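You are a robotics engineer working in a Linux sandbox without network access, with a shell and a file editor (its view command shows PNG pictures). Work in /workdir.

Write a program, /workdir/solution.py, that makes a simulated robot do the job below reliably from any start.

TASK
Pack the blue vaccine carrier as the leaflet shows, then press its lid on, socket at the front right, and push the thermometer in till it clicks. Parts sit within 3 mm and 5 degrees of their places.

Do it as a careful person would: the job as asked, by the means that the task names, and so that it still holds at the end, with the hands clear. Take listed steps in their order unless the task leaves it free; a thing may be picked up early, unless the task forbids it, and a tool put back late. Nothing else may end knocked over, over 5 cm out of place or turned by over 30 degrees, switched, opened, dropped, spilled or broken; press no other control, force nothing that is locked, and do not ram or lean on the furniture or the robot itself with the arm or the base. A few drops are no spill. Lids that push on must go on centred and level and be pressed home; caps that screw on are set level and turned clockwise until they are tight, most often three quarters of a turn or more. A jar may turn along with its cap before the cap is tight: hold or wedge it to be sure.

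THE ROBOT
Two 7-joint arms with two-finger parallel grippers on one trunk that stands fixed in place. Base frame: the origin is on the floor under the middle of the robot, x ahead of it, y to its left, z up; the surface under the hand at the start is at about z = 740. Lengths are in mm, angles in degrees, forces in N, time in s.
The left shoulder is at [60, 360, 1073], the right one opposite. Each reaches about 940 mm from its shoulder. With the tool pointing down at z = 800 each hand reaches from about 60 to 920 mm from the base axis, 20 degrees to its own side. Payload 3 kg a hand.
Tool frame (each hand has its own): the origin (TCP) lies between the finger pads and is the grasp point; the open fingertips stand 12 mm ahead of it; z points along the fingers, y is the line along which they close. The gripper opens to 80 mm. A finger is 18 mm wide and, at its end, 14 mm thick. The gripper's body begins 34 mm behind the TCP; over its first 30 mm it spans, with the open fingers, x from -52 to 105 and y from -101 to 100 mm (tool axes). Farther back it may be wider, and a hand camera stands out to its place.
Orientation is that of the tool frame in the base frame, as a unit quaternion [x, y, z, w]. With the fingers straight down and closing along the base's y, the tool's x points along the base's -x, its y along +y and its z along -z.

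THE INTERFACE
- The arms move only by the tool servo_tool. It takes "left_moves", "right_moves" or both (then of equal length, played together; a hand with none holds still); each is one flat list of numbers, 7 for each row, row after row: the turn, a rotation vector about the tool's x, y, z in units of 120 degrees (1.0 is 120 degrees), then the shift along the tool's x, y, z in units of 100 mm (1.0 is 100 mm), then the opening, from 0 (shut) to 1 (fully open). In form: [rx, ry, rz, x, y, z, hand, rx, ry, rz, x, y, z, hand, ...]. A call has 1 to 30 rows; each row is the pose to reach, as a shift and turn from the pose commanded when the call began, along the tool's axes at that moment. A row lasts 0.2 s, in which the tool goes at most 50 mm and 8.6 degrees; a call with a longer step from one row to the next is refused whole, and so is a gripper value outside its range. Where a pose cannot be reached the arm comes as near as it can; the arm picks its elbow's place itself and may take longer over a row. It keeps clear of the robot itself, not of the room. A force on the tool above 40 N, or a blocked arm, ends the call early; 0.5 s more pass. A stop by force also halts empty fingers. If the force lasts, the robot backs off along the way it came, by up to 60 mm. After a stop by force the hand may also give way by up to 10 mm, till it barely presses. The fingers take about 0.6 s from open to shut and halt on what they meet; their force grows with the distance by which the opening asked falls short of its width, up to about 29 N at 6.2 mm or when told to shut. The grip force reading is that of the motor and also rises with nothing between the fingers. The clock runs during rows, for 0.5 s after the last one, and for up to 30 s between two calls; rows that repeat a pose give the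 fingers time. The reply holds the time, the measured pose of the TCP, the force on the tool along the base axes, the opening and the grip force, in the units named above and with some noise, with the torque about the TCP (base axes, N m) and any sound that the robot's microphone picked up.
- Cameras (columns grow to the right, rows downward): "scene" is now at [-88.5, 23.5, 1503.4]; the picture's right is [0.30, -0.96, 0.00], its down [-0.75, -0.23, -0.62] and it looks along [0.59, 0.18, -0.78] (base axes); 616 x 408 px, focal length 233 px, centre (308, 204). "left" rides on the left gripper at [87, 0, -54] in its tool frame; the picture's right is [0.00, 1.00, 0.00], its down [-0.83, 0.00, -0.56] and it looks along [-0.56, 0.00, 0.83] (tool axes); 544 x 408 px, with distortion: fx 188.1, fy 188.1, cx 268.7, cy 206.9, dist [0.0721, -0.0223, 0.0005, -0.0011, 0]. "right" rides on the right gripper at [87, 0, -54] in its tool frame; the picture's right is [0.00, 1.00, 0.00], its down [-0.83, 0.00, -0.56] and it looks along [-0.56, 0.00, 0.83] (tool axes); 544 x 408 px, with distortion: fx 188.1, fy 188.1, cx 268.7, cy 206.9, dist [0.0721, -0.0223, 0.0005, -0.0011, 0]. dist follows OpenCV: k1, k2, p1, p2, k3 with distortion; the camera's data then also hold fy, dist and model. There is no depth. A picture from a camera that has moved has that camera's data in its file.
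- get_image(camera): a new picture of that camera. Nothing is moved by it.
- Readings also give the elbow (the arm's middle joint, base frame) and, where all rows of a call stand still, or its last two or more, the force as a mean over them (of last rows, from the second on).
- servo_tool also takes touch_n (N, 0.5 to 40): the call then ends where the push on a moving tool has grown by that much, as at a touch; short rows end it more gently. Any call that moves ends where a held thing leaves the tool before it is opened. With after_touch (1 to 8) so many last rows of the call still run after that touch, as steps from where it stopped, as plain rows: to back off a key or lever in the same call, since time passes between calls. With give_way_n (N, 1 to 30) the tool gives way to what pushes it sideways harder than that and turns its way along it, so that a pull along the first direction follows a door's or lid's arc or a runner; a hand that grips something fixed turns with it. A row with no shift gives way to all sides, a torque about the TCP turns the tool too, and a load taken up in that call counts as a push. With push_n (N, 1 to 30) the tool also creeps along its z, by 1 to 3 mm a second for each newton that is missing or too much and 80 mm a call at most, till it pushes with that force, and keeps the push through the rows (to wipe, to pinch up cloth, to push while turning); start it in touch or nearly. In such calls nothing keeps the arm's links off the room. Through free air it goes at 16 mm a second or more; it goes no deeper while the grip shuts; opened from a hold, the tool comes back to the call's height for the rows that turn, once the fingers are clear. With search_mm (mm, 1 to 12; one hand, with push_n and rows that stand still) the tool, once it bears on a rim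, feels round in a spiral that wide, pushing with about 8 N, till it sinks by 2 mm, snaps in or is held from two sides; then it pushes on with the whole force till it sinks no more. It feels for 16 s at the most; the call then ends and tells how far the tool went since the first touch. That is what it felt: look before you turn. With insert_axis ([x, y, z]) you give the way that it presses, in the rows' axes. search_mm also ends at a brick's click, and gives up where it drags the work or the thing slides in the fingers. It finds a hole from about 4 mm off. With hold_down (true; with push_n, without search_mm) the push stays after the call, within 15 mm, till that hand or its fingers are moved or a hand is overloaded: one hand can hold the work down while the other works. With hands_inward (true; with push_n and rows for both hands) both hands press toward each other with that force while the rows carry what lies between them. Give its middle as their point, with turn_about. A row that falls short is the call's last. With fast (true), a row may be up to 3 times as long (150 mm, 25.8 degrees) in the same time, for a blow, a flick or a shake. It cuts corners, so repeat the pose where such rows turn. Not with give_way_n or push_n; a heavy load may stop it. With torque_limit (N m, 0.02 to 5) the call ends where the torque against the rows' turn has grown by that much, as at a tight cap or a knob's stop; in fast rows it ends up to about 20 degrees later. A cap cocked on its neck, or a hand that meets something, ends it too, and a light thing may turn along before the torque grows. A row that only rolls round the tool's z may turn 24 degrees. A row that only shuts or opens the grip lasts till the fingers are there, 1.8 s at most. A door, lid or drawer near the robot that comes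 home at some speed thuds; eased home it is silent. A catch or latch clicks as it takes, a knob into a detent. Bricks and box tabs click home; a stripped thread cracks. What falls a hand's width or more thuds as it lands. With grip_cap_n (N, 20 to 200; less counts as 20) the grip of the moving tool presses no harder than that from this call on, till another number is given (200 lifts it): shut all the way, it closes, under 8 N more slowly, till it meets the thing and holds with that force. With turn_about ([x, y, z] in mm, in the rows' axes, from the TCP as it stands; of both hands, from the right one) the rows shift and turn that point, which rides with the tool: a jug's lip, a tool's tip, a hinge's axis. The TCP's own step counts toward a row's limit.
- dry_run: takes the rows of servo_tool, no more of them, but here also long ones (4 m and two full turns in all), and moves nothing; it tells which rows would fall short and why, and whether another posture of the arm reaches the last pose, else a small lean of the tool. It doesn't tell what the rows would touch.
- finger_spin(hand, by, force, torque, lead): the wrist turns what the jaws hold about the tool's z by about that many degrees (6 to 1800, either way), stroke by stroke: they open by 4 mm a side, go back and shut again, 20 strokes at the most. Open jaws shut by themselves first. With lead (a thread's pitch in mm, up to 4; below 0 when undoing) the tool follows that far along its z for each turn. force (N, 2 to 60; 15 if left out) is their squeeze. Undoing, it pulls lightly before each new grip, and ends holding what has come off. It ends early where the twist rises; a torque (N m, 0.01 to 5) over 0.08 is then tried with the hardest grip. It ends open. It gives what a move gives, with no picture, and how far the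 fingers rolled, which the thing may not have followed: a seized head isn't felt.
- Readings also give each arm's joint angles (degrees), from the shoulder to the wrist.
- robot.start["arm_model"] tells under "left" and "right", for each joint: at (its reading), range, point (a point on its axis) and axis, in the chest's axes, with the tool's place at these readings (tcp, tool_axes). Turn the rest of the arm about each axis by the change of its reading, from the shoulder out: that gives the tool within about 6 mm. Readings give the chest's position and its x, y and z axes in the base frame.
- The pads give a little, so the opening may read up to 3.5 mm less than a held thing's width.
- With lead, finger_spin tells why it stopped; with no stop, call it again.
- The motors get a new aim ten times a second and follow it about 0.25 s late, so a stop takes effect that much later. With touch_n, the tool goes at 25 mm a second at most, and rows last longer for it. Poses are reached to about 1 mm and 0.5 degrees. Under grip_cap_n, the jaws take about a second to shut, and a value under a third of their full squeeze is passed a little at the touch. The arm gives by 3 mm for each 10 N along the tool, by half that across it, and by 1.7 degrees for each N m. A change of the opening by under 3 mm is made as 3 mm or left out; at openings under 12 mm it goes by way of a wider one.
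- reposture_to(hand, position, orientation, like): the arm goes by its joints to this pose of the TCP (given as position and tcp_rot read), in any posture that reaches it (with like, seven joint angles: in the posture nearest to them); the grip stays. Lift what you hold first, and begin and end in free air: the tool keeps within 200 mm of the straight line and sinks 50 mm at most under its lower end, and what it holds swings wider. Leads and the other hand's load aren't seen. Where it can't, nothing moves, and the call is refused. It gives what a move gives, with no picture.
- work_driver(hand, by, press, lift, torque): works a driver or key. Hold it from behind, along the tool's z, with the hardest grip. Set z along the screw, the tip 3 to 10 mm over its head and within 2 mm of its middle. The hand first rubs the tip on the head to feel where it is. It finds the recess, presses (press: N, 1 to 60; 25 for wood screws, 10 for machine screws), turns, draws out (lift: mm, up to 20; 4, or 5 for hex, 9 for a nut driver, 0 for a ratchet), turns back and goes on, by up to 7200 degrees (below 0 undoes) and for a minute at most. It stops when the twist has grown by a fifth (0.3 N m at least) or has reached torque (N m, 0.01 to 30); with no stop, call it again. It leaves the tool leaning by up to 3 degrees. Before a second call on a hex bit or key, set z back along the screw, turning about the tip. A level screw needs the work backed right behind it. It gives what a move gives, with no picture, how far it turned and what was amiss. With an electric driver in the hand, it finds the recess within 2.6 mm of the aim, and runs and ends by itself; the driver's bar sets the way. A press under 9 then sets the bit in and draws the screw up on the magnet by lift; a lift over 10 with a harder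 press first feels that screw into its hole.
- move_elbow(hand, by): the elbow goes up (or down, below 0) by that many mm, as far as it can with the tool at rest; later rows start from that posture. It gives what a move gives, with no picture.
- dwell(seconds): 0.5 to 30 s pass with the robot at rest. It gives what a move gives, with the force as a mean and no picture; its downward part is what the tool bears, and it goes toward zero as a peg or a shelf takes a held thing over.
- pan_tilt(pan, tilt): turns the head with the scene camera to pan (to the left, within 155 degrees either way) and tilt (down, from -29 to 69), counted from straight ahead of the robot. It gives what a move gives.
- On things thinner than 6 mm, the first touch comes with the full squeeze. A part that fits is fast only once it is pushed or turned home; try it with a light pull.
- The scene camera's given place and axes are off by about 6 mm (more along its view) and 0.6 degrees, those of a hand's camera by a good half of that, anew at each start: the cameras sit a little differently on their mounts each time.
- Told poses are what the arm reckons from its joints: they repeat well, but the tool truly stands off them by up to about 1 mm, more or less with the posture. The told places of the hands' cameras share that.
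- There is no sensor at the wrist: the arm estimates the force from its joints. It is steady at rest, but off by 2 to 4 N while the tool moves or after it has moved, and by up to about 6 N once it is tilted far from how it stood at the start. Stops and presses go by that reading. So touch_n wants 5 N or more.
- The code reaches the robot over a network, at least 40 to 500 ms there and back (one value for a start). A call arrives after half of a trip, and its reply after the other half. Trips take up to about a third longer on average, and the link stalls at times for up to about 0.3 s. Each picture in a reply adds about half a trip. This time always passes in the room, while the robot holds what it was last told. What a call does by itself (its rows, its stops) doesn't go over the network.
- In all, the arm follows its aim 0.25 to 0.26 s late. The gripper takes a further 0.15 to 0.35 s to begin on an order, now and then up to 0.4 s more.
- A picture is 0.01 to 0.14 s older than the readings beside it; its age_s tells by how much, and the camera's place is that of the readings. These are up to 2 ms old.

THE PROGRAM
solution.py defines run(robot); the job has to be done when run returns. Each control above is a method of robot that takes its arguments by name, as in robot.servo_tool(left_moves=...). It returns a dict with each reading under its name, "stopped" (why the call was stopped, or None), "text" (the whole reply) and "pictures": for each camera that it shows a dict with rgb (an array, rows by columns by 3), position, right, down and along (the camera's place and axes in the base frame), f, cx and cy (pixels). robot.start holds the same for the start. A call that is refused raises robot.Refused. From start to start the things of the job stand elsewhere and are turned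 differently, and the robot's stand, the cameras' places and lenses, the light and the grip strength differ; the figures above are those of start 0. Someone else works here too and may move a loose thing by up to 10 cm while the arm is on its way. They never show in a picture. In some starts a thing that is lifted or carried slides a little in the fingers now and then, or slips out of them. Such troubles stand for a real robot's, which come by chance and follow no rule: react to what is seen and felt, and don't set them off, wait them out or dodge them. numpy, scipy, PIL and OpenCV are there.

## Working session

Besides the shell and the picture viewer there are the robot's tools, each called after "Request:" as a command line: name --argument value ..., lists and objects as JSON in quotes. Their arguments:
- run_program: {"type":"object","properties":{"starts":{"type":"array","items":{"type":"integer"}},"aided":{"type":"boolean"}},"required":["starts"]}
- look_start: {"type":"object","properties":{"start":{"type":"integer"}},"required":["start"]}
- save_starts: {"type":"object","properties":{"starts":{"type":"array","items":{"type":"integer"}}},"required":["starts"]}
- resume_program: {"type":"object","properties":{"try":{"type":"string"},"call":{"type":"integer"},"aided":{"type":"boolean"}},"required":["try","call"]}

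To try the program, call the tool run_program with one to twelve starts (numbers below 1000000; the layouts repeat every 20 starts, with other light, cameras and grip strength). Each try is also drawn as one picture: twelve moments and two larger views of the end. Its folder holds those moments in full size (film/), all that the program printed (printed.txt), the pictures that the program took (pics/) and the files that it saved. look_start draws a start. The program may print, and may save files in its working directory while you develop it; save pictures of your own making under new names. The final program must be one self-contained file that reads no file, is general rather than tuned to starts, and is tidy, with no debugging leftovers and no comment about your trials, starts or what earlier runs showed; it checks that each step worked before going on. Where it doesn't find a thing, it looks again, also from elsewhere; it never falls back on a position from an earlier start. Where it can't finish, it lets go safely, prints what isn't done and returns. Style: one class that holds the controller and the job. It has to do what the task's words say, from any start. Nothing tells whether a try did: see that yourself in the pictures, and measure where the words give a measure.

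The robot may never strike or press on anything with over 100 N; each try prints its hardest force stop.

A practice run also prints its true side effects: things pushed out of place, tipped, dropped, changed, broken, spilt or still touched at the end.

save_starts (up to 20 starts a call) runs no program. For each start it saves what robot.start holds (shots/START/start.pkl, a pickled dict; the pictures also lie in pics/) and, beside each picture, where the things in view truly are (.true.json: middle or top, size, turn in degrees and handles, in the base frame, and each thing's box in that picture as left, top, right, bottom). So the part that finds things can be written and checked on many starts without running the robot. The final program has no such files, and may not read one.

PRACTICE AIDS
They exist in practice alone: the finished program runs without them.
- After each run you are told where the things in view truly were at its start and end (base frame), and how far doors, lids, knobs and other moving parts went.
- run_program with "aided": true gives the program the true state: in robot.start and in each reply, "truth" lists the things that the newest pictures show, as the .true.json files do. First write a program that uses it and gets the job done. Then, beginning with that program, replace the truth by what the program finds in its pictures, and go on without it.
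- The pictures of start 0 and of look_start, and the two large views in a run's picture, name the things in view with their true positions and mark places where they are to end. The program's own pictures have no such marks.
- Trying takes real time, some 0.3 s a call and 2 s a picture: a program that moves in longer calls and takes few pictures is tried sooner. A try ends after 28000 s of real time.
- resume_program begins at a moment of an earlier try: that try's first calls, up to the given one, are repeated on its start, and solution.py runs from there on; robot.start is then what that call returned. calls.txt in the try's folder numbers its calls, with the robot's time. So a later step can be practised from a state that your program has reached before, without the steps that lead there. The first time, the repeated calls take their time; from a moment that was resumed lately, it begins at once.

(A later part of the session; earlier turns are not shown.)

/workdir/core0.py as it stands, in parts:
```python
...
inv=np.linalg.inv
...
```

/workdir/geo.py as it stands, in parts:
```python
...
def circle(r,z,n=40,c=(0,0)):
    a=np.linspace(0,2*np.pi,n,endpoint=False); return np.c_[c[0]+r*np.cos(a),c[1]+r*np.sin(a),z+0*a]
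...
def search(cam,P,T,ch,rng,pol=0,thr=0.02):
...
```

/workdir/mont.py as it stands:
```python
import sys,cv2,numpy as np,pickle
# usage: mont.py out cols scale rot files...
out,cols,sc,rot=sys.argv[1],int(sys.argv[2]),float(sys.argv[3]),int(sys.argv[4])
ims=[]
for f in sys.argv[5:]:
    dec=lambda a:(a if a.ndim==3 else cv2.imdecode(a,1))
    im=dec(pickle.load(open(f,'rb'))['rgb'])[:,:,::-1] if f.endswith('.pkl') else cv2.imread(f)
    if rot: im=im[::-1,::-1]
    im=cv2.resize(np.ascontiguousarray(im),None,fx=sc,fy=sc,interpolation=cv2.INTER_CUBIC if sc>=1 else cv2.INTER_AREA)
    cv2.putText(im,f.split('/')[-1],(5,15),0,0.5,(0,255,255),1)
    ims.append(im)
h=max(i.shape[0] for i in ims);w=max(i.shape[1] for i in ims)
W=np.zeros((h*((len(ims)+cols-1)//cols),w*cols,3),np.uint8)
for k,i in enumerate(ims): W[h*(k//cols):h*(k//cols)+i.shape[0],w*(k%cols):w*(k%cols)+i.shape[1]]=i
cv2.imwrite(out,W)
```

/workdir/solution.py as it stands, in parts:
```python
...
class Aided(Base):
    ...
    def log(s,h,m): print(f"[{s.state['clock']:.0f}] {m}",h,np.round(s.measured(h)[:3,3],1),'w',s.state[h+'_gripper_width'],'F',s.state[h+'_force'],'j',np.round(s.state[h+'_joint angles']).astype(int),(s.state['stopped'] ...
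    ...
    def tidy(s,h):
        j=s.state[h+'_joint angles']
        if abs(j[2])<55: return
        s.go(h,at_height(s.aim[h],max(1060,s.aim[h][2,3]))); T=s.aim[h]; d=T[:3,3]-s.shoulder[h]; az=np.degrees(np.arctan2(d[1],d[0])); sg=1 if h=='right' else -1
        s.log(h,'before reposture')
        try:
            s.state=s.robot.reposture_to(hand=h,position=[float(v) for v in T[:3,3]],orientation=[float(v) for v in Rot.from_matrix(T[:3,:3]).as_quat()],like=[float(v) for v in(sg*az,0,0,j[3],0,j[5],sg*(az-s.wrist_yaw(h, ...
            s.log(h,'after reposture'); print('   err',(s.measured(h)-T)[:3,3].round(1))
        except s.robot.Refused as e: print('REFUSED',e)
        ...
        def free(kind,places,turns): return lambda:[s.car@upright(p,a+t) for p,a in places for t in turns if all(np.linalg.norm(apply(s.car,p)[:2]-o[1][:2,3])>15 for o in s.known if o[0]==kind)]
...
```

```bash
cd /workdir; grep -A22 "PLAN foam" runs/007_start5/printed.txt | cut -c1-210 | head -40; echo; grep -A14 "PLAN foam" runs/007_start2/printed.txt | cut -c1-210; grep -A14 "PLAN dial" runs/007_start3/printed.txt | cut -c1-210; grep "MOVED" runs/007_start0/printed.txt
```

```text
PLAN foam right cost 0.1 drop 0.0 yaw 5 0 pitch 0 [642.0, -183.0, 760.0]
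[263] pre right [ 642.2 -183.1  841.7] w 79.7 F [0.2, 0.2, 2.3] j [ 22  29  -5 114   4  37   9]  []
[265] at right [ 641.8 -183.3  772.5] w 49.7 F [0.6, -0.5, 2.6] j [ 21  38  -4 113   5  30   8]  []
[268] shut right [ 641.8 -183.3  772.6] w 18.2 F [0.7, -0.4, 2.7] j [ 21  38  -4 113   5  30   8]  []
[268] lifted right [ 641.9 -183.5  785.3] w 17.8 F [-0.1, 0.3, 0.5] j [ 21  36  -4 113   5  31   9] stopped in row 1 (right hand): the held thing left the tool; the commanded pose is now the measured one []
   inhand lift [-0.1  0.4 13.3] tilt 0 yaw -0.0
LOST stopped in row 1 (right hand): the held thing left the tool; the commanded pose is now the measured one None
[{'name': 'foam pad', 'centre': [641.0, -183.0, 760.0], 'size': [157.0, 157.0, 32.0], 'yaw': -85.0, 'tilt': 0, 'foot_top_z': [744.0, 776.0]}]
PLAN foam right cost 0.1 drop 0.0 yaw 5 0 pitch 0 [641.0, -183.0, 760.0]
[282] pre right [ 640.7 -182.6  842.1] w 79.9 F [-1.0, 0.2, 2.3] j [ 23  29  -6 115   5  36   8]  []
[285] at right [ 640.7 -183.4  772. ] w 49.9 F [1.4, -0.3, 0.8] j [ 22  38  -5 113   6  30   8]  []
[287] shut right [ 640.6 -183.5  772. ] w 18.5 F [1.3, -0.3, 0.8] j [ 22  38  -5 113   6  30   8]  []
[288] lifted right [ 641.2 -183.3  790.1] w 13.9 F [1.5, 1.5, -0.9] j [ 22  35  -5 114   6  31   8] stopped in row 2 (right hand): the held thing left the tool; the commanded pose is now the measured one []
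   inhand lift [-0.7  0.2  0.1] tilt 0 yaw -0.0
LOST stopped in row 2 (right hand): the held thing left the tool; the commanded pose is now the measured one None
[{'name': 'foam pad', 'centre': [642.0, -183.0, 760.0], 'size': [157.0, 157.0, 32.0], 'yaw': -85.0, 'tilt': 0, 'foot_top_z': [744.0, 776.0]}]
PLAN foam right cost 0.1 drop 0.0 yaw 5 0 pitch 0 [642.0, -183.0, 760.0]
[302] pre right [ 642.  -182.6  842.4] w 79.7 F [-0.1, -0.5, 0.5] j [ 25  29  -8 114   6  37   8]  []
[305] at right [ 642.1 -182.5  772.1] w 49.7 F [0.0, 0.3, 0.9] j [ 24  38  -6 112   8  30   7]  []
[307] shut right [ 642.  -182.5  772.1] w 18.2 F [-0.1, 0.2, 1.2] j [ 23  38  -6 112   8  30   7]  []
[308] lifted right [ 642.1 -182.6  779.5] w 28.1 F [-1.8, -0.7, -1.9] j [ 24  37  -6 113   8  30   7] stopped in row 1 (right hand): the held thing left the tool; the commanded pose is now the measured one []
   inhand lift [0.2 0.6 7.5] tilt 0 yaw 0.1
LOST stopped in row 1 (right hand): the held thing left the tool; the commanded pose is now the measured one None
[{'name': 'foam pad', 'centre': [642.0, -182.0, 760.0], 'size': [157.0, 157.0, 32.0], 'yaw': -85.0, 'tilt': 0, 'foot_top_z': [744.0, 776.0]}]
PLAN lid left cost 0.8 drop 0.0 yaw -84 -90 pitch 0 [593.0, 403.0, 776.0]
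[320] pre left [592.4 403.6 869.4] w 79.9 F [-1.5, -0.3, 0.8] j [ -6  16   2 131  -1  33 -88]  []
[323] at left [592.4 403.7 799.9] w 43.9 F [-1.1, 0.7, 1.0] j [ -6  26   1 130  -2  25 -87]  []
[325] shut left [592.3 403.8 800. ] w 15.8 F [-1.3, 0.6, 0.9] j [ -6  26   1 130  -2  25 -87]  []
[327] lifted left [592.5 403.9 947.4] w 16.1 F [-0.8, 1.0, -1.7] j [ -7   7   2 129  -1  44 -88]  []
   inhand lift [ 0.1 -0.3  0.4] tilt 0 yaw -0.0
[330] over left [619.3  57.3 946.7] w 16.1 F [-1.5, 0.0, -1.4] j [ 15  24  15 106  -8  51 -56]  []
   inhand over [-0.5  0.5 -0.3] tilt 0 yaw -0.3
[333] touch left [619.6  57.3 922.7] w 16.1 F [-1.0, -0.3, -1.1] j [ 15  26  14 107  -8  48 -56] stopped in row 9 (left hand): the force on the tool changed by as much as was asked; the commanded pose now li []
   inhand touch [-0.5  0.4  0.7] tilt 0 yaw -0.1
[336] push left [619.3  56.9 921.1] w 16.1 F [-11.4, 3.4, 25.4] j [ 15  26  14 107  -9  48 -56]  ['heard: snap']
   inhand pushed [ 0.2 -0.7  0.1] tilt 0 yaw -0.0
[338] open left [619.2  56.9 921.1] w 25.9 F [-0.6, -0.2, 1.0] j [ 15  26  14 108  -9  48 -56]  []
RESULT lid [  0.   0. 125.] tilt 0 yaw 0 carrier [619.  57.] 0
PLAN dial right cost 0.1 drop 0.0 yaw 5 0 pitch 0 [678.0, -335.0, 760.0]

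PLAN foam right cost 0.4 drop 0.0 yaw 44 46 pitch 0 [634.0, -79.0, 760.0]
[347] pre right [634.  -79.  842.1] w 79.9 F [-1.3, -0.3, 0.0] j [ 26  33   0 107   0  40 -18]  []
[351] at right [634.2 -79.  772.2] w 49.9 F [-0.5, 1.4, 0.2] j [ 27  42  -1 105   1  34 -18]  []
[354] shut right [634.1 -79.  772.3] w 18.7 F [-0.6, 1.5, 0.4] j [ 27  42  -1 105   1  34 -18]  []
[357] lifted right [633.9 -78.9 920.2] w 18.9 F [1.4, 0.7, -1.9] j [ 26  26   0 106   0  48 -18]  []
   inhand lift [-0.1 -0.1  0.2] tilt 0 yaw 0.2
[360] over right [588.  131.4 919.3] w 18.9 F [-0.2, -1.2, -0.2] j [40 40  4 83 -3 58 -1]  []
   inhand over [-0.4  0.2  0.3] tilt 0 yaw 0.2
[363] down right [588.  131.3 876.2] w 18.9 F [-0.3, 0.4, 2.4] j [40 43  4 84 -3 53 -1]  []
   inhand down [ 0.2 -0.4  0.2] tilt 0 yaw 0.2
[366] open right [587.9 131.4 876.1] w 33.9 F [-0.4, 0.0, 1.5] j [40 43  4 84 -4 54 -1]  []
RESULT foam [  0.   1. 108.] tilt 0 yaw -180 carrier [588. 131.] 1
PLAN lid left cost 0.8 drop 0.0 yaw -94 -89 pitch 0 [586.0, 477.0, 776.0]
[377] pre left [586.  475.6 870.8] w 80.1 F [-0.4, 0.0, -0.1] j [ -14   17    1  130    0   34 -106]  []
[382] at left [586.3 476.  799.8] w 44.0 F [-0.7, 0.5, 1.0] j [ -14   26    1  129   -1   25 -106]  []
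PLAN dial right cost 0.9 drop 0.0 yaw 0 3 pitch 10 [693.0, -195.0, 760.0]
[320] pre right [ 692.2 -194.5  839.8] w 80.0 F [0.3, 0.6, 1.8] j [  4  34  11 110 -18  28  28]  []
[323] at right [ 691.9 -194.5  770.7] w 65.9 F [-0.6, 2.0, 1.6] j [  6  42   8 108 -20  22  30]  []
[325] shut right [ 691.9 -194.5  770.7] w 44.8 F [-0.9, 2.1, 1.7] j [  6  42   8 108 -20  22  30]  []
[328] lifted right [ 693.  -194.4  961.9] w 44.8 F [2.0, -0.5, -1.9] j [  0  22  16 110 -12  41  23]  []
   inhand lift [-1.5  0.4 -1.4] tilt 0 yaw -0.2
[331] over right [632.4 124.6 961.8] w 44.8 F [1.4, -0.2, -1.1] j [ 27  40  19  80 -22  56  50]  []
   inhand over [-0.9  0.4 -0.6] tilt 0 yaw -0.3
[334] touch right [633.1 124.6 934.9] w 44.8 F [0.1, 1.1, 1.0] j [ 27  42  18  81 -22  53  50] stopped in row 9 (right hand): the force on the tool changed by as much as was asked; the commanded pose now l []
   inhand touch [-1.4  0.3 -1.4] tilt 0 yaw -0.3
[338] push right [633.8 124.4 934.8] w 44.8 F [-12.2, -9.6, 25.3] j [ 28  42  18  81 -23  52  50]  []
   inhand pushed [-0.6  0.5 -1.6] tilt 1 yaw -0.4
[341] open right [633.9 124.3 934.9] w 55.8 F [0.3, 1.0, 1.1] j [ 28  42  18  81 -22  52  50]  []
RESULT dial [-60.2 -58.9 170.5] tilt 2 yaw 0 carrier [691. 187.] 3
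MOVED at grasp {'name': 'vial rack', 'centre': [376.0, -109.0, 785.0], 'size': [92.0, 92.0, 82.0], 'yaw': -87.0, 'tilt': 0, 'foot_top_z': [744.0, 826.0]} [{'name': 'vial rack', 'centre': [372.0, -139.0, 785.0], 'size': [92.0, 92.0, 82.0], 'yaw': -87.0, 'tilt': 0, 'foot_top_z': [744.0, 826.0]}]
```

```bash
cd /workdir; ls runs/007_start3 | tr '\n' ' ' | cut -c1-1800; python3 mont.py pics/m.png 3 1.0 1 runs/007_start{0,3,6}/p001_survey.pkl runs/007_start{0,3,6}/p002_survey.pkl
```

```text
calls.txt film film.png p001_survey.pkl p002_survey.pkl p003_calib.pkl p004_calib.pkl p005_calib.pkl p006_calib.pkl p007_calib.pkl p008_calib.pkl p009_calib.pkl p010_calib.pkl p011_calib.pkl p012_calib.pkl p013_pack_pre.pkl p014_pack_at.pkl p015_pack_lift.pkl p016_pack_over.pkl p017_pack_down.pkl p018_pack_done.pkl p019_pack_pre.pkl p020_pack_at.pkl p021_pack_lift.pkl p022_pack_over.pkl p023_pack_down.pkl p024_pack_done.pkl p025_pack_pre.pkl p026_pack_at.pkl p027_pack_lift.pkl p028_pack_over.pkl p029_pack_down.pkl p030_pack_done.pkl p031_pack_pre.pkl p032_pack_at.pkl p033_pack_lift.pkl p034_pack_over.pkl p035_pack_down.pkl p036_pack_done.pkl p037_rack_pre.pkl p038_rack_at.pkl p039_rack_lift.pkl p040_rack_over.pkl p041_rack_down.pkl p042_rack_done.pkl p043_vial_pre.pkl p044_vial_at.pkl p045_vial_lift.pkl p046_vial_over.pkl p047_vial_down.pkl p048_vial_done.pkl p049_vial_pre.pkl p050_vial_at.pkl p051_vial_lift.pkl p052_vial_over.pkl p053_vial_down.pkl p054_vial_done.pkl p055_vial_pre.pkl p056_vial_at.pkl p057_vial_lift.pkl p058_vial_over.pkl p059_vial_down.pkl p060_vial_done.pkl p061_foam_pre.pkl p062_foam_at.pkl p063_foam_lift.pkl p064_foam_over.pkl p065_foam_down.pkl p066_foam_done.pkl p067_lid_pre.pkl p068_lid_at.pkl p069_lid_lift.pkl p070_lid_over.pkl p071_lid_touch.pkl p072_lid_pushed.pkl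 p073_lid_done.pkl p074_dial_pre.pkl p075_dial_at.pkl p076_dial_lift.pkl p077_dial_over.pkl p078_dial_touch.pkl p079_dial_pushed.pkl p080_dial_done.pkl pics printed.txt solution.py 
```

View /workdir/pics/m.png

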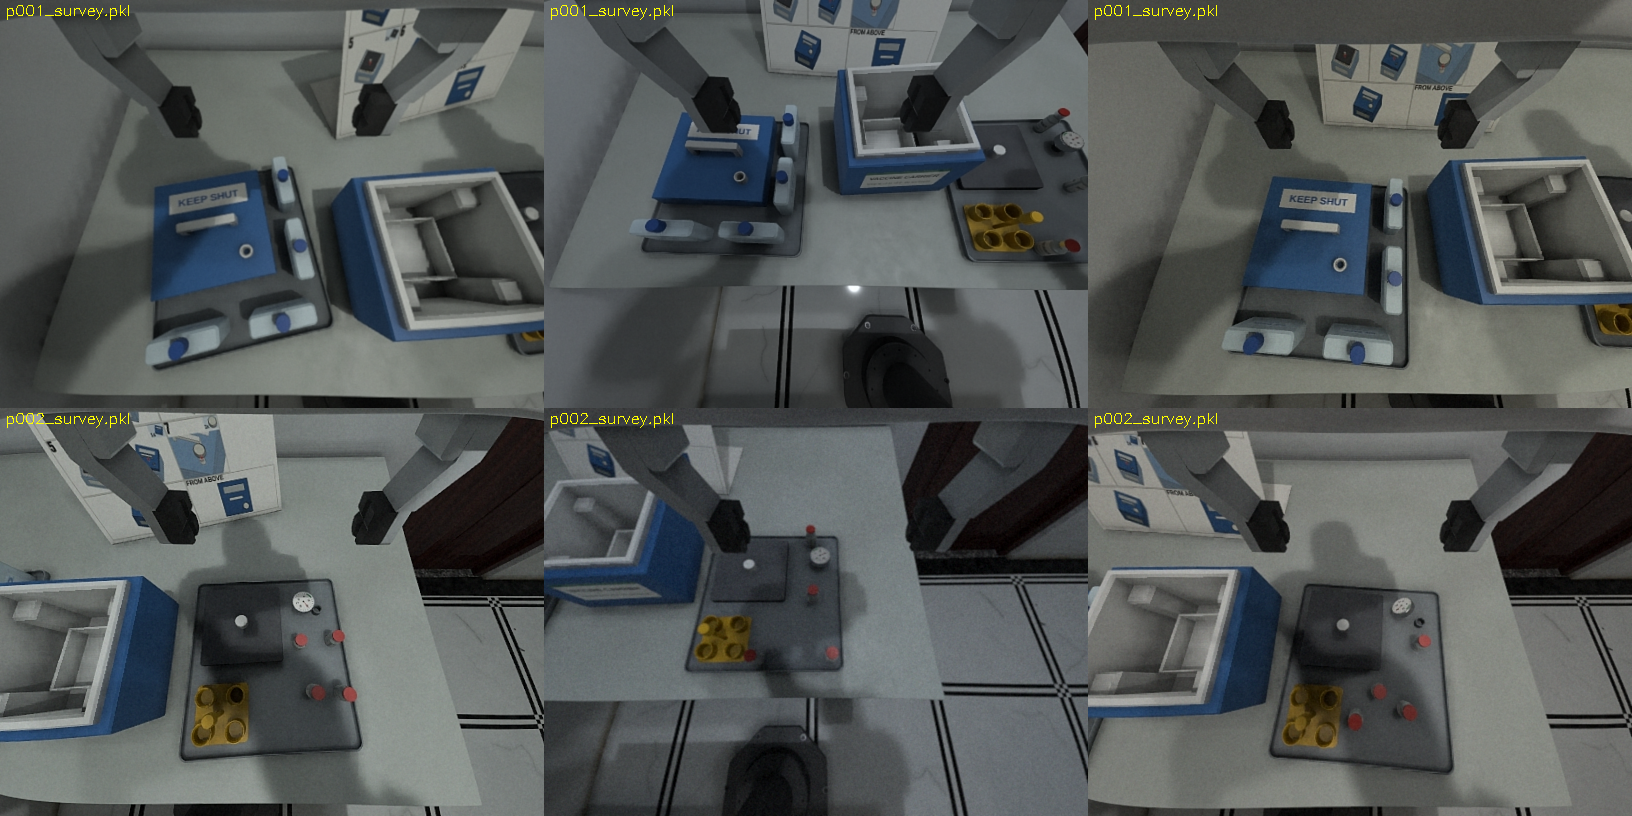

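```bash
cd /workdir; d=runs/007_start3; python3 mont.py pics/m.png 4 0.9 1 $d/p013* $d/p014* $d/p016* $d/p018* $d/p037* $d/p038* $d/p040* $d/p042* $d/p049* $d/p050* $d/p052* $d/p054*; python3 mont.py pics/m2.png 4 0.9 1 $d/p061* $d/p062* $d/p064* $d/p066* $d/p067* $d/p068* $d/p070* $d/p073* $d/p074* $d/p075* $d/p077* $d/p080*
```

```text
(no output)
```

View /workdir/pics/m.png

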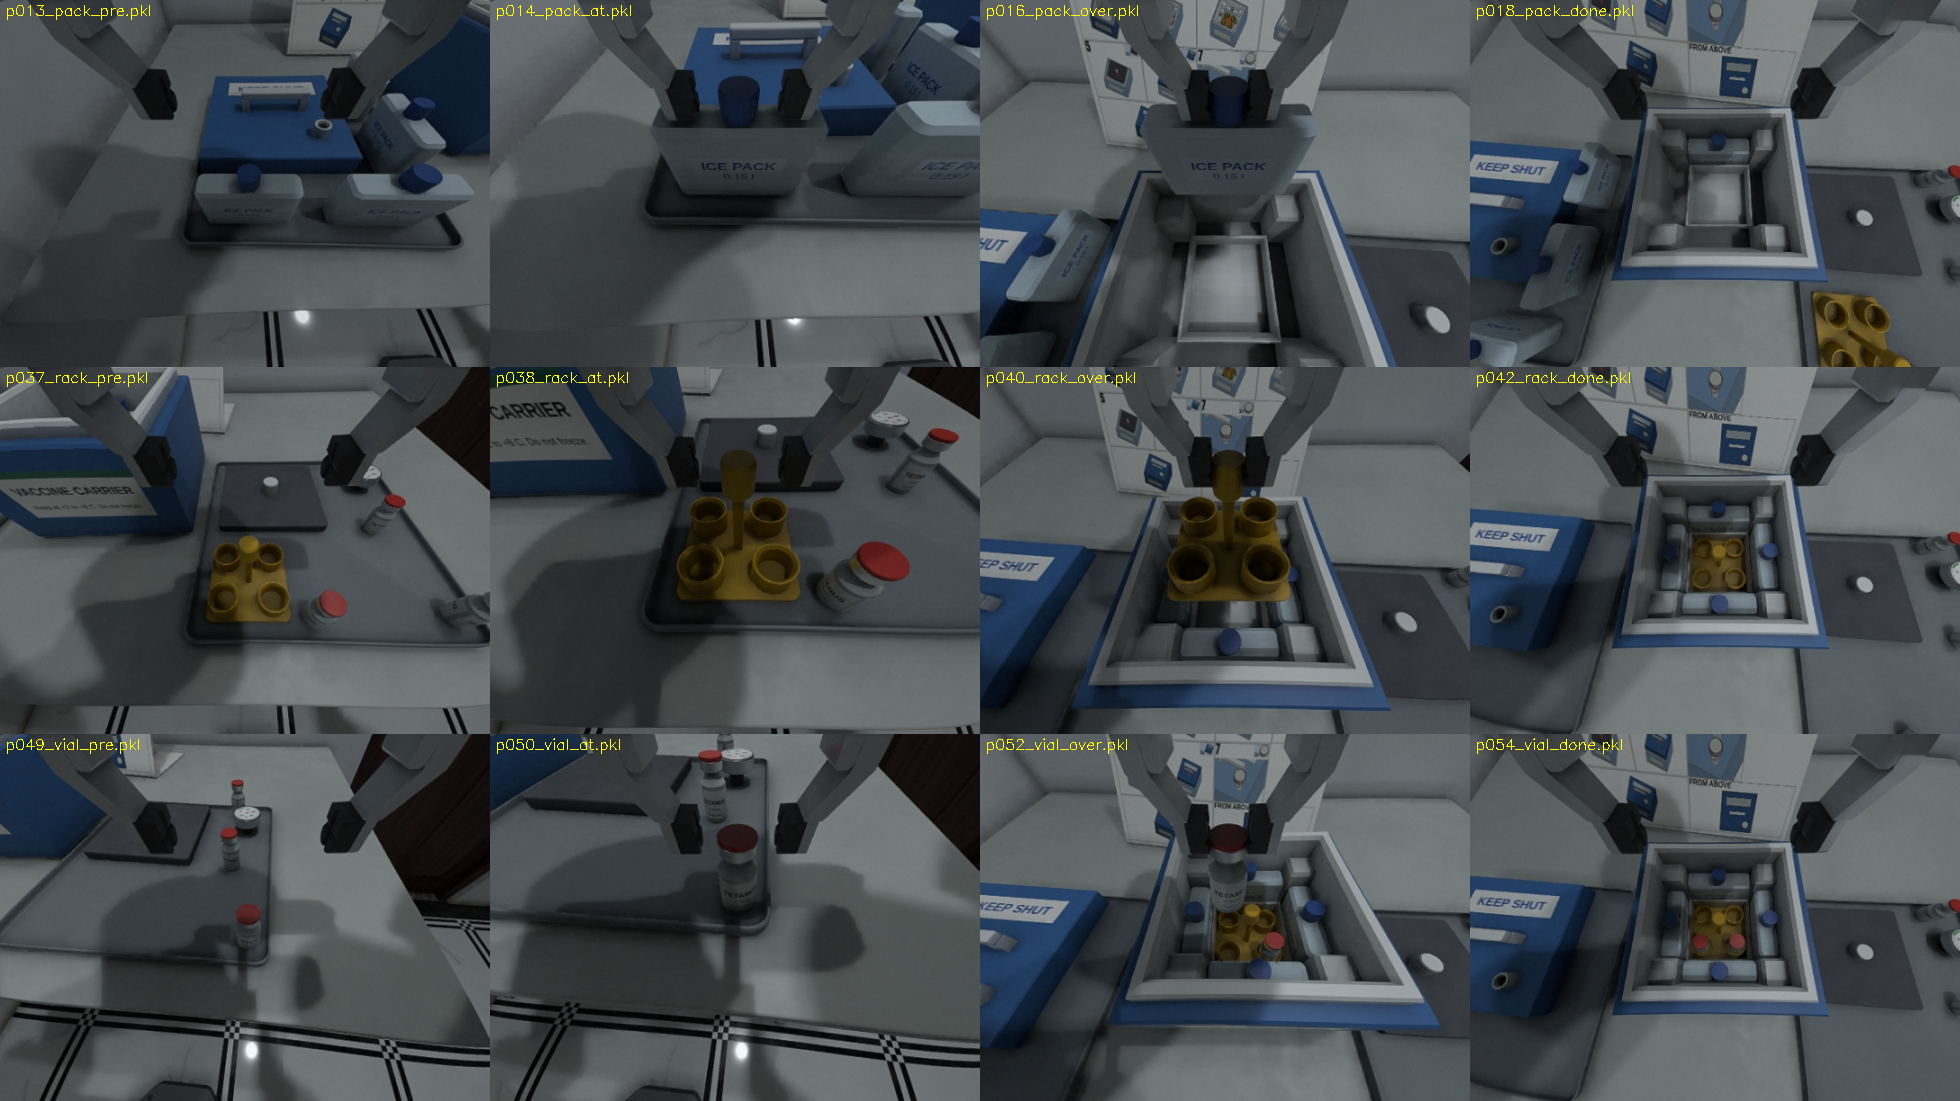

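View /workdir/pics/m2.png

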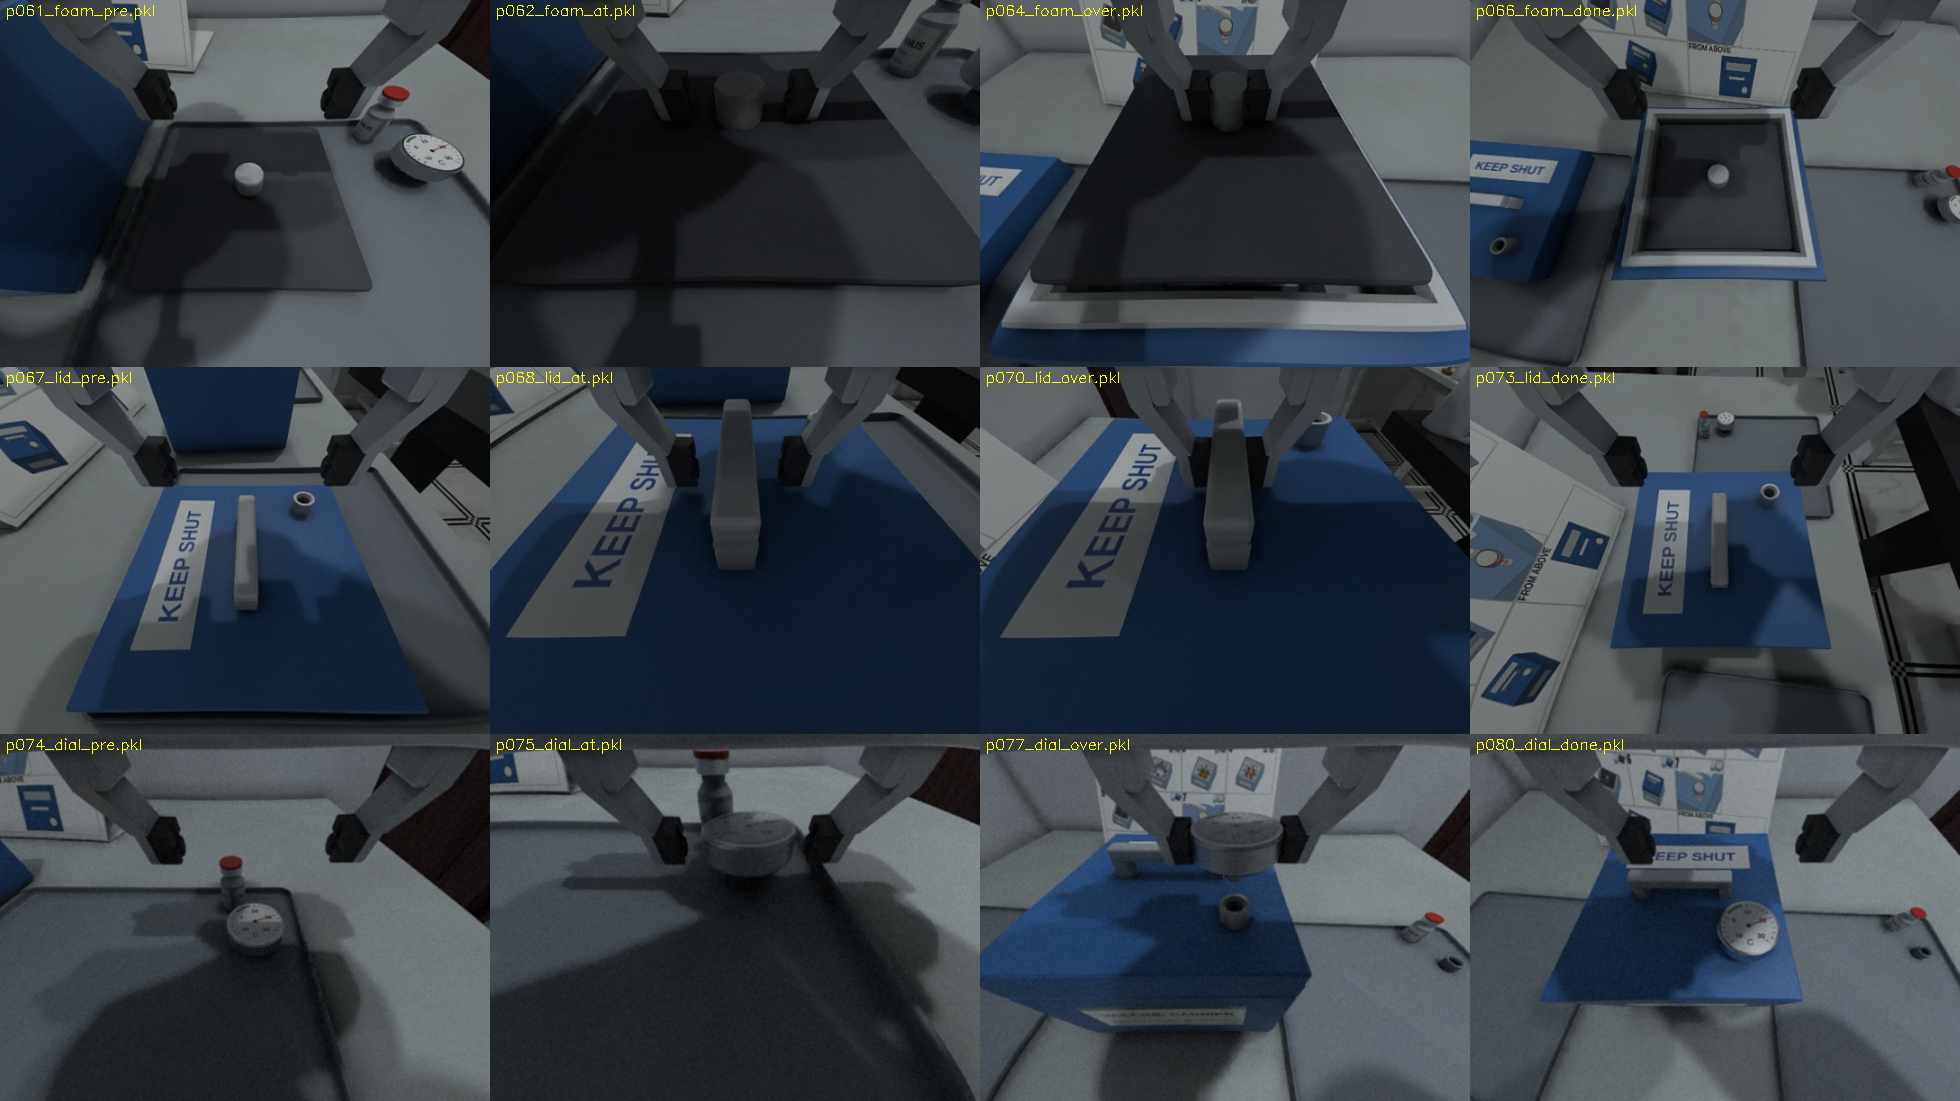

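```bash
cd /workdir
mkdir -p src; cat > src/a_geometry.py <<'E'
from types import SimpleNamespace

import cv2
import numpy as np
from numpy.linalg import inv, norm
from scipy.ndimage import gaussian_filter1d, maximum_filter, maximum_filter1d
from scipy.spatial.transform import Rotation


# ---------------------------------------------------------------- poses (4 x 4, mm and degrees)

DOWN = np.diag([-1.0, 1.0, -1.0])


def rot(axis, angle):
    return Rotation.from_euler(axis, angle, degrees=True).as_matrix()


def spin(vector):
    return Rotation.from_rotvec(vector, degrees=True).as_matrix()


def frame(place=(0, 0, 0), axes=np.eye(3)):
    pose = np.eye(4)
    pose[:3, :3], pose[:3, 3] = axes, place
    return pose


def upright(place, yaw=0.0):
    return frame(place, rot('z', yaw))


def tool(place, yaw=0.0, pitch=0.0):
    """Fingers down; a negative pitch lifts the camera's side."""
    return frame(place, rot('z', yaw) @ rot('y', -pitch) @ DOWN)


def nudge(step):
    """The pose for three shifts and a rotation vector."""
    return frame(step[:3], spin(step[3:6]))


def raised(pose, by):
    return frame((0, 0, by)) @ pose


def at_height(pose, z):
    return raised(pose, z - pose[2, 3])


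def apply(pose, points):
    return np.asarray(points, float) @ pose[:3, :3].T + pose[:3, 3]


def wrap(angle, period=360):
    return (angle + period / 2) % period - period / 2


def yaw_of(pose):
    return np.degrees(np.arctan2(pose[1, 0] - pose[0, 1], pose[0, 0] + pose[1, 1]))


def tilt_of(pose):
    return np.degrees(np.arccos(np.clip(pose[2, 2], -1, 1)))


def turn_of(pose):
    return Rotation.from_matrix(pose[:3, :3]).as_rotvec(degrees=True)


def heading(vector):
    return np.degrees(np.arctan2(vector[1], vector[0]))


def block(x0, x1, y0, y1, z0, z1):
    return np.array([[x, y, z] for x in (x0, x1) for y in (y0, y1) for z in (z0, z1)], float)


def drum(radius, z0, z1, x=0.0, y=0.0):
    angles = np.radians(np.arange(0, 360, 10))
    return np.array([[x + radius * np.cos(a), y + radius * np.sin(a), z] for a in angles for z in (z0, z1)])


def square(half, z0, z1):
    return block(-half, half, -half, half, z0, z1)


def all_round(points):
    return [points @ rot('z', angle).T for angle in (0, 90, 180, 270)]


E
cat > src/b_models.py <<'E'
# ---------------------------------------------------------------- the things, each with its origin at its foot

TABLE, TRAY = 740.0, 744.0
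CUPS = [(x, y) for x in (-26, 26) for y in (-26, 26)]
SOCKET = (-60.0, -60.0)

# Convex bodies, for what hides what and for what the hand would meet.
SOLIDS = {
    'carrier': all_round(block(80, 91, -91, 91, 0, 137)) + all_round(block(90, 105, -105, 105, 0, 123))
               + all_round(block(50.5, 80, 50.5, 80, 0, 108)),
    'pack': [block(-13.5, 13.5, -49, 49, 0, 66), drum(10, 66, 86)],
    'rack': [square(46, 0, 3), drum(9, 60, 82), drum(4, 0, 60)] + [drum(16, 0, 25, *cup) for cup in CUPS],
    'vial': [drum(12, 0, 38), drum(10.7, 38, 54)],
    'foam': [square(78.5, 0, 13.5), drum(12, 0, 32)],
    'lid': [square(105, 0, 32), block(-8, 8, -50, 50, 0, 64), drum(11, 0, 50, *SOCKET)],
    'dial': [drum(23, 17, 29)],
}

# Convex shapes whose outlines show: (corners, colour channel, +1 or -1 if it is higher or lower inside, else 0).
OUTLINES = {
    'carrier': [(square(90.1, 137, 137), 'blue', -1), (square(105, 2, 121), 'blue', 1),
                (square(82.9, 137, 137), 'light', 0), (square(79.9, 132.5, 132.5), 'light', 0),
                (square(49.6, 56, 56), 'light', 0)],
    'pack': [(drum(10, 69, 86), 'blue', 1), (block(-13.5, 13.5, -49, 49, 2, 66), 'any', 0)],
    'rack': [(square(46, 0, 3), 'yellow', 1), (drum(9, 60, 82), 'any', 0)]
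            + [(drum(16.2, 25, 25, *cup), 'any', 0) for cup in CUPS],
    'vial': [(drum(10.8, 50, 53.5), 'red', 1), (drum(12, 1, 36), 'any', 0)],
    'foam': [(drum(12, 14, 32), 'light', 1), (square(78.5, 1, 13.5), 'any', 0)],
    'lid': [(square(105, 12, 32), 'blue', 1), (block(-8, 8, -49, 49, 52, 64), 'blue', -1),
            (drum(10.85, 33, 49.8, *SOCKET), 'blue', -1), (block(40, 75, -70, 70, 32, 32), 'blue', -1)],
    'dial': [(drum(22, 29, 29), 'light', 1), (drum(23, 17, 29), 'any', 0)],
}

FINGER_SHAPES = [block(-9.5, 9.5, -1, 14, -8, 13),
                 np.vstack([block(-10, 10, 2, 15, -6, -6), block(-12, 12, 8, 30, -36, -36)])]


E
cat > src/c_vision.py <<'E'
# ---------------------------------------------------------------- pictures

def make_view(picture, mount, width):
    """A hand camera's picture with its colour channels and the part of it that the gripper leaves free."""
    left, _, right = np.linalg.svd(np.array([picture['right'], picture['down'], picture['along']]).T)
    told = frame(picture['position'], left @ right)
    r, g, b = cv2.split(cv2.GaussianBlur(picture['rgb'].astype(np.float32), (0, 0), 0.6))
    total = r + g + b + 30
    view = SimpleNamespace(
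        told=told, eye=told @ mount, focal=picture['f'], centre=np.array([picture['cx'], picture['cy']]),
        lens=picture['dist'], free=np.zeros(r.shape, np.uint8),
        colours=np.dstack([np.log(total), 3 * (b - r) / total, 3 * (r - g) / total, 2 * (r + g - 2 * b) / total]))
    view.free[4:-36, 4:-4] = 1
    for shape in FINGER_SHAPES:
        for side in (1, -1):
            corners = apply(inv(CAMERA @ mount), (shape + (0, width / 2, 0)) * (1, side, 1))
            cv2.fillConvexPoly(view.free, cv2.convexHull(to_pixels(view, corners).astype(np.int32)), 0)
    view.free = cv2.erode(view.free, np.ones((5, 5), np.uint8))
    return view


CAMERA = frame((87, 0, -54), np.array([[0, 1, 0], [-0.8269, 0, -0.5624], [-0.5624, 0, 0.8269]]).T)
CHANNELS = {'light': 0, 'blue': 1, 'red': 2, 'yellow': 3, 'any': 0}


def to_pixels(view, points):
    """Points in the camera's axes, seen through its lens."""
    x, y = np.moveaxis(points[..., :2] / np.maximum(points[..., 2:], 1.0), -1, 0)
    k1, k2, p1, p2, _ = view.lens
    r2 = np.minimum(x * x + y * y, 3.2)
    swell = 1 + k1 * r2 + k2 * r2 * r2
    return np.stack([x * swell + 2 * p1 * x * y + p2 * (r2 + 2 * x * x),
                     y * swell + p1 * (r2 + 2 * y * y) + 2 * p2 * x * y], -1) * view.focal + view.centre


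def project(view, points):
    return to_pixels(view, (points - view.eye[:3, 3]) @ view.eye[:3, :3])


def sample(image, pixels, order=cv2.INTER_LINEAR):
    return cv2.remap(image, pixels.astype(np.float32), None, order)


FACETS = np.array([rot('z', angle)[:, 0] for angle in range(0, 360, 30)] + [(0, 0, 1), (0, 0, -1)])
EXTENTS = {kind: np.array([(solid @ FACETS.T).max(0) for solid in solids]) for kind, solids in SOLIDS.items()}


def hidden(eye, points, kind, pose, margin):
    """Which points lie behind a thing that is grown by margin."""
    back = inv(pose)
    start = FACETS @ apply(back, eye)
    run = apply(back, points) @ FACETS.T - start + 1e-9
    share = (EXTENTS[kind][:, None] + margin - start) / run
    enter = np.where(run < 0, share, 0).max(-1)
    return (enter < np.minimum(np.where(run > 0, share, 1).min(-1), 1)).any(0)


def trace(view, kind, pose, others):
    """Visible points on a thing's outlines: their places on it, outward normals in the picture, outline numbers."""
    to_camera = inv(view.eye) @ pose
    points, tangents, numbers = [np.zeros((0, 3))], [np.zeros((0, 3))], [np.zeros(0, int)]
    for number, (corners, _, _) in enumerate(OUTLINES[kind]):
        seen = apply(to_camera, corners)
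        if seen[:, 2].min() < 5:
            continue
        flat = seen[:, :2] / seen[:, 2:] * view.focal
        ring = cv2.convexHull(flat.astype(np.float32), returnPoints=False)[:, 0]
        after = np.roll(ring, -1)
        lengths = norm(flat[after] - flat[ring], axis=1)
        count = int(np.clip(6 * lengths.sum() ** 0.42, 16, 120))
        along = np.interp((np.arange(count) + 0.5) / count * lengths.sum(), np.r_[0, lengths.cumsum()],
                          np.arange(len(ring) + 1))
        side = along.astype(int)
        step = corners[after[side]] - corners[ring[side]]
        points.append(corners[ring[side]] + (along % 1)[:, None] * step)
        tangents.append(step / norm(step, axis=1, keepdims=True))
        numbers.append(np.full(count, number))
    points, tangents, numbers = map(np.concatenate, (points, tangents, numbers))
    if len(points):
        world = apply(pose, points)
        keep = sample(view.free, project(view, world)[None], cv2.INTER_NEAREST)[0] > 0
        for other, place, margin in [(kind, pose, -1.2)] + [(*thing, 1.5) for thing in others]:
            keep[keep] = ~hidden(view.eye[:3, 3], world[keep], other, place, margin)
        points, tangents, numbers = points[keep], tangents[keep], numbers[keep]
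    step = to_pixels(view, apply(to_camera, points + 0.3 * tangents)) - to_pixels(view, apply(to_camera, points))
    return points, step[:, ::-1] * (1, -1) / (norm(step, axis=1, keepdims=True) + 1e-9), numbers


STRIDE = 0.5


def edge_profiles(view, kind, pixels, normals, numbers, reach):
    """How strong an edge of the expected colour is, at offsets of up to reach pixels along each normal."""
    offsets = np.arange(-reach - STRIDE, reach + 1.5 * STRIDE, STRIDE)
    lines = pixels[:, None] + offsets[:, None] * normals[:, None]
    across = normals[:, None, ::-1] * (1, -1)
    colours = sum(sample(view.colours, lines + shift * across) for shift in (-1.6, -0.8, 0, 0.8, 1.6)) / 5
    fall = colours[:, :-2] - colours[:, 2:]
    strength = np.zeros(fall.shape[:2])
    for number, (_, channel, sign) in enumerate(OUTLINES[kind]):
        own = fall[numbers == number]
        value = norm(own[..., [0, 1, 3]], axis=-1) if channel == 'any' else own[..., CHANNELS[channel]]
        strength[numbers == number] = np.maximum(value * sign, 0) if sign else np.abs(value)
    return strength


def measure(views, kind, pose, others, reach):
    """Edge profiles of a thing in some views, with the pixels that they move by per step of its pose and of the eye."""
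    found = []
    for view in views:
        points, normals, numbers = trace(view, kind, pose, others)
        if not len(points):
            continue
        to_camera = inv(view.eye) @ pose
        seen = apply(to_camera, points)
        pixels = to_pixels(view, seen)
        slope = np.stack([((to_pixels(view, seen + 0.1 * axis) - pixels) * normals).sum(1) * 10
                          for axis in np.eye(3)], 1)
        own = slope @ to_camera[:3, :3]
        rates = np.hstack([own, np.radians(np.cross(points, own)), -slope, -np.radians(np.cross(seen, slope))])
        found.append((edge_profiles(view, kind, pixels, normals, numbers, reach), rates, numbers))
    return [np.concatenate(column) for column in zip(*found)]


def belief(strength):
    return strength ** 2 / (strength ** 2 + 0.04 ** 2)


def best_guess(strength, rates, mean, spread):
    """The step, about mean and within spread, that lays the outlines on the most edges, by a narrowing random search."""
    random = np.random.default_rng(0)
    peaks = belief(strength) * (strength >= maximum_filter1d(strength, 5))
    middle, rows = (strength.shape[1] - 1) / 2, np.arange(len(strength))
    pool, scale = mean[None], spread
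    for blur in (4.0, 2.5, 1.5):
        table = gaussian_filter1d(maximum_filter1d(peaks, int(blur) // 2 * 2 + 1), blur / 2).astype(np.float32)
        table[:, [0, -1]] = 0
        steps = np.vstack([pool, pool[random.integers(len(pool), size=900)] + random.normal(size=(900, len(mean))) * scale])
        columns = np.clip(steps @ rates.T / STRIDE + middle + 0.5, 0, 2 * middle).astype(int)
        score = table[rows, columns].mean(1) - 0.004 * (((steps - mean) / (spread + 1e-9)) ** 2).sum(1)
        pool = steps[np.argsort(-score)[:12]]
        scale = np.minimum(scale, 0.25 * blur / (np.abs(rates).mean(0) + 1e-9))
    return pool[0]


def nearest_edges(strength):
    """Offset and trustworthiness of the strongest edge in each profile."""
    top = strength.argmax(1)
    inner = np.clip(top, 1, strength.shape[1] - 2)
    before, peak, after = (strength[np.arange(len(top)), inner + k] for k in (-1, 0, 1))
    fine = np.clip(0.5 * (before - after) / np.minimum(before - 2 * peak + after, -1e-9), -1, 1)
    return (inner + fine - (strength.shape[1] - 1) / 2) * STRIDE, belief(peak) * (top == inner)


def best_step(strength, rates, mean, spread):
    """The step that lays the outlines on their edges, by robust least squares."""
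    offsets, trust = nearest_edges(strength)
    scaled, wanted, step = rates * spread, offsets - rates @ mean, np.zeros(len(mean))
    weights = trust
    for _ in range(6):
        step = np.linalg.solve(scaled.T * weights @ scaled + 0.5 * np.eye(len(mean)), scaled.T * weights @ wanted)
        weights = trust / (1 + ((wanted - scaled @ step) / 0.5) ** 2)
    return mean + step * spread


def fit(views, kind, guess, spread, others=(), reaches=(14, 6, 2.5, 1.5)):
    """Lay a thing's outlines on the edges, with its pose free by spread (along and about its own axes).

    Gives the pose and, for each outline, the share of its visible points that have an edge.
    """
    spread, step = np.array(spread, float), np.zeros(6)
    for reach in reaches:
        found = measure(views, kind, guess @ nudge(step), others, reach)
        if not found:
            return guess, np.zeros(len(OUTLINES[kind]))
        strength, rates, numbers = found
        if reach > 3:
            near = np.minimum(spread, 0.4 * reach / (np.abs(rates[:, :6]).mean(0) + 1e-9))
            step = step + best_guess(strength, rates[:, :6], np.zeros(6), near)
        else:
            step = step + best_step(strength, rates[:, :6], -step, spread)
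    offsets, trust = nearest_edges(strength)
    hits = trust * (np.abs(offsets) < 1.0)
    return guess @ nudge(step), np.array([hits[numbers == n].sum() / ((numbers == n).sum() + 2)
                                          for n in range(len(OUTLINES[kind]))])


def calibrate(views, carrier):
    """How a camera truly sits on its mount, and the carrier's pose, from several views of the carrier."""
    spread, step = np.array([30, 30, 0, 0, 0, 10, 2.5, 2.5, 2.5, 0.35, 0.35, 0.35]), np.zeros(12)
    for reach in (7, 5, 3, 2, 1.5, 1.5):
        strength, rates, numbers = measure(views, 'carrier', carrier @ nudge(step), (), reach)
        use = numbers < (2 if reach > 1.5 else 9)
        step = step + best_step(strength[use], rates[use], -step, spread)
        for view in views:
            view.eye = view.told @ nudge(step[6:])
    return nudge(step[6:]), carrier @ nudge(step)


E
cat > vt.py <<'E'
# offline test helpers
import glob,pickle,os,time,sys
for f in ('a_geometry','b_models','c_vision'): exec(open(f'/workdir/src/{f}.py').read())
np.set_printoptions(precision=2,suppress=True,linewidth=170)
NAMES={'insulated carrier':'carrier','ice pack':'pack','vial rack':'rack','vaccine vial':'vial','foam pad':'foam','carrier lid':'lid','dial thermometer':'dial'}
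def load(f):
    p=pickle.load(open(f,'rb'))
    if p['rgb'].ndim<3: p['rgb']=cv2.imdecode(p['rgb'],1)
    p['file']=f; return p
def truth(p):
    out=[]
    for t in p['truth']:
        if t['name'] in NAMES:
            k=NAMES[t['name']]; c=np.array(t['centre']); T=upright(c-[0,0,t['size'][2]/2],t['yaw']+90)
            if k=='carrier': T[2,3]=740
            elif t['tilt']<3: T[2,3]=t['foot_top_z'][0]
            out.append((k,T,t))
    return out
def mk(p,mount=np.eye(4)):
    v=make_view(p,mount,p['width']); v.rgb=p['rgb']; return v
def draw(v,items,sc=3,r=None,others=(),mask=False):
    im=v.rgb[:,:,::-1].astype(np.float32)
    if r is not None:
        k,T=items[0]; u=project(v,apply(T,np.concatenate([o[0] for o in OUTLINES[k]]).mean(0))).astype(int); x0,y0=np.clip(u-r,0,(544-2*r,408-2*r)); im=im[y0:y0+2*r,x0:x0+2*r]
    else: x0=y0=0
    im=(255*(im/np.percentile(im,99.5)).clip(0,1)**0.75).astype(np.uint8); im=cv2.resize(im,None,fx=sc,fy=sc,interpolation=cv2.INTER_CUBIC)
    cols=[(0,0,255),(0,255,0),(0,255,255),(255,0,255),(255,255,0),(0,128,255)]
    for k,T in items:
        P,n,num=trace(v,k,T,others)
        for u,i in zip(project(v,apply(T,P)),num): cv2.circle(im,tuple(int(round(x)) for x in ((u-(x0,y0)+.5)*sc-.5)),1,cols[i%6],-1)
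    if mask:
        c,_=cv2.findContours(v.free,cv2.RETR_LIST,cv2.CHAIN_APPROX_SIMPLE); cv2.polylines(im,[((a-(x0,y0))*sc).astype(np.int32) for a in c],True,(255,255,255),1)
    return np.ascontiguousarray(im[::-1,::-1])
def tile(ims,cols,out='/workdir/pics/m.png'):
    h=max(i.shape[0] for i in ims);w=max(i.shape[1] for i in ims)
    W=np.zeros((h*((len(ims)+cols-1)//cols),w*cols,3),np.uint8)
    for k,i in enumerate(ims): W[h*(k//cols):h*(k//cols)+i.shape[0],w*(k%cols):w*(k%cols)+i.shape[1]]=i
    cv2.imwrite(out,W)
RUNS=[f'runs/007_start{s}' for s in (0,2,3,4,5,6)]
def mounts(): return pickle.load(open('/workdir/mounts.pkl','rb'))
E
cat > t5.py <<'E'
from vt import *
M={}
for d in RUNS:
    ps=[load(f) for f in sorted(glob.glob(d+'/p*_calib.pkl'))]
    for h in('left','right'):
        q=[p for p in ps if p['hand']==h]; T=[t[1] for t in truth(q[0]) if t[0]=='carrier'][0]; vs=[mk(p) for p in q]; t0=time.time()
        m,C=calibrate(vs,T@nudge([3,-2,0,0,0,1])); M[d,h]=m
        _,ql=fit(vs,'carrier',C,(1,1,0,0,0,1),reaches=(1.5,))
        print(d[-6:],h,m[:3,3],turn_of(m),'err',(C-T)[:2,3],round(yaw_of(C)-yaw_of(T),2),ql,round(time.time()-t0,2))
pickle.dump(M,open('mounts.pkl','wb'))
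E
python3 t5.py
```

```text
start0 left [ 0.32 -2.21  3.54] [-0.26  0.6   0.41] err [ 0.19 -0.25] 0.16 [0.25 0.65 0.74 0.72 0.79] 0.07
start0 right [ 0.6  -2.07  5.1 ] [-0.25 -0.03 -0.12] err [ 0.15 -0.73] 0.21 [0.48 0.77 0.79 0.78 0.87] 0.07
start2 left [1.35 3.76 2.95] [-0.45  0.13 -0.07] err [0.22 0.71] -0.27 [0.38 0.74 0.78 0.78 0.86] 0.07
start2 right [-1.39  0.36 -2.34] [ 0.43  0.66 -0.12] err [-0.57  0.28] -0.19 [0.51 0.47 0.45 0.41 0.85] 0.06
start3 left [-0.09 -1.99  8.84] [ 0.01  0.54 -0.06] err [-0.94 -0.11] 0.06 [0.35 0.7  0.79 0.79 0.9 ] 0.07
start3 right [2.86 3.17 7.18] [-0.22  0.59  0.62] err [ 0.42 -2.02] -0.57 [0.27 0.36 0.35 0.49 0.74] 0.06
start4 left [0.92 0.85 2.54] [-0.16  0.16  0.11] err [ 0.61 -0.52] 0.04 [0.34 0.73 0.72 0.76 0.74] 0.07
start4 right [2.38 2.88 4.57] [ 0.55 -0.08  0.25] err [ 0.52 -0.05] -0.15 [0.63 0.31 0.28 0.38 0.84] 0.06
start5 left [ 3.44  1.32 -0.88] [-0.38  0.03  0.04] err [-0.04 -1.01] 0.18 [0.34 0.7  0.75 0.78 0.89] 0.07
start5 right [-3.08  2.37 -0.17] [ 0.45  0.48 -0.15] err [-0.28 -1.14] -0.04 [0.45 0.28 0.34 0.31 0.83] 0.07
start6 left [ 1.61  2.4  -1.11] [-0.03  0.18 -0.06] err [ 0.38 -0.42] 0.16 [0.37 0.7  0.8  0.77 0.9 ] 0.07
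start6 right [2.09 0.91 2.95] [-0.42 -0.13  0.15] err [-0.45 -0.14] 0.03 [0.37 0.77 0.77 0.77 0.85] 0.07
```

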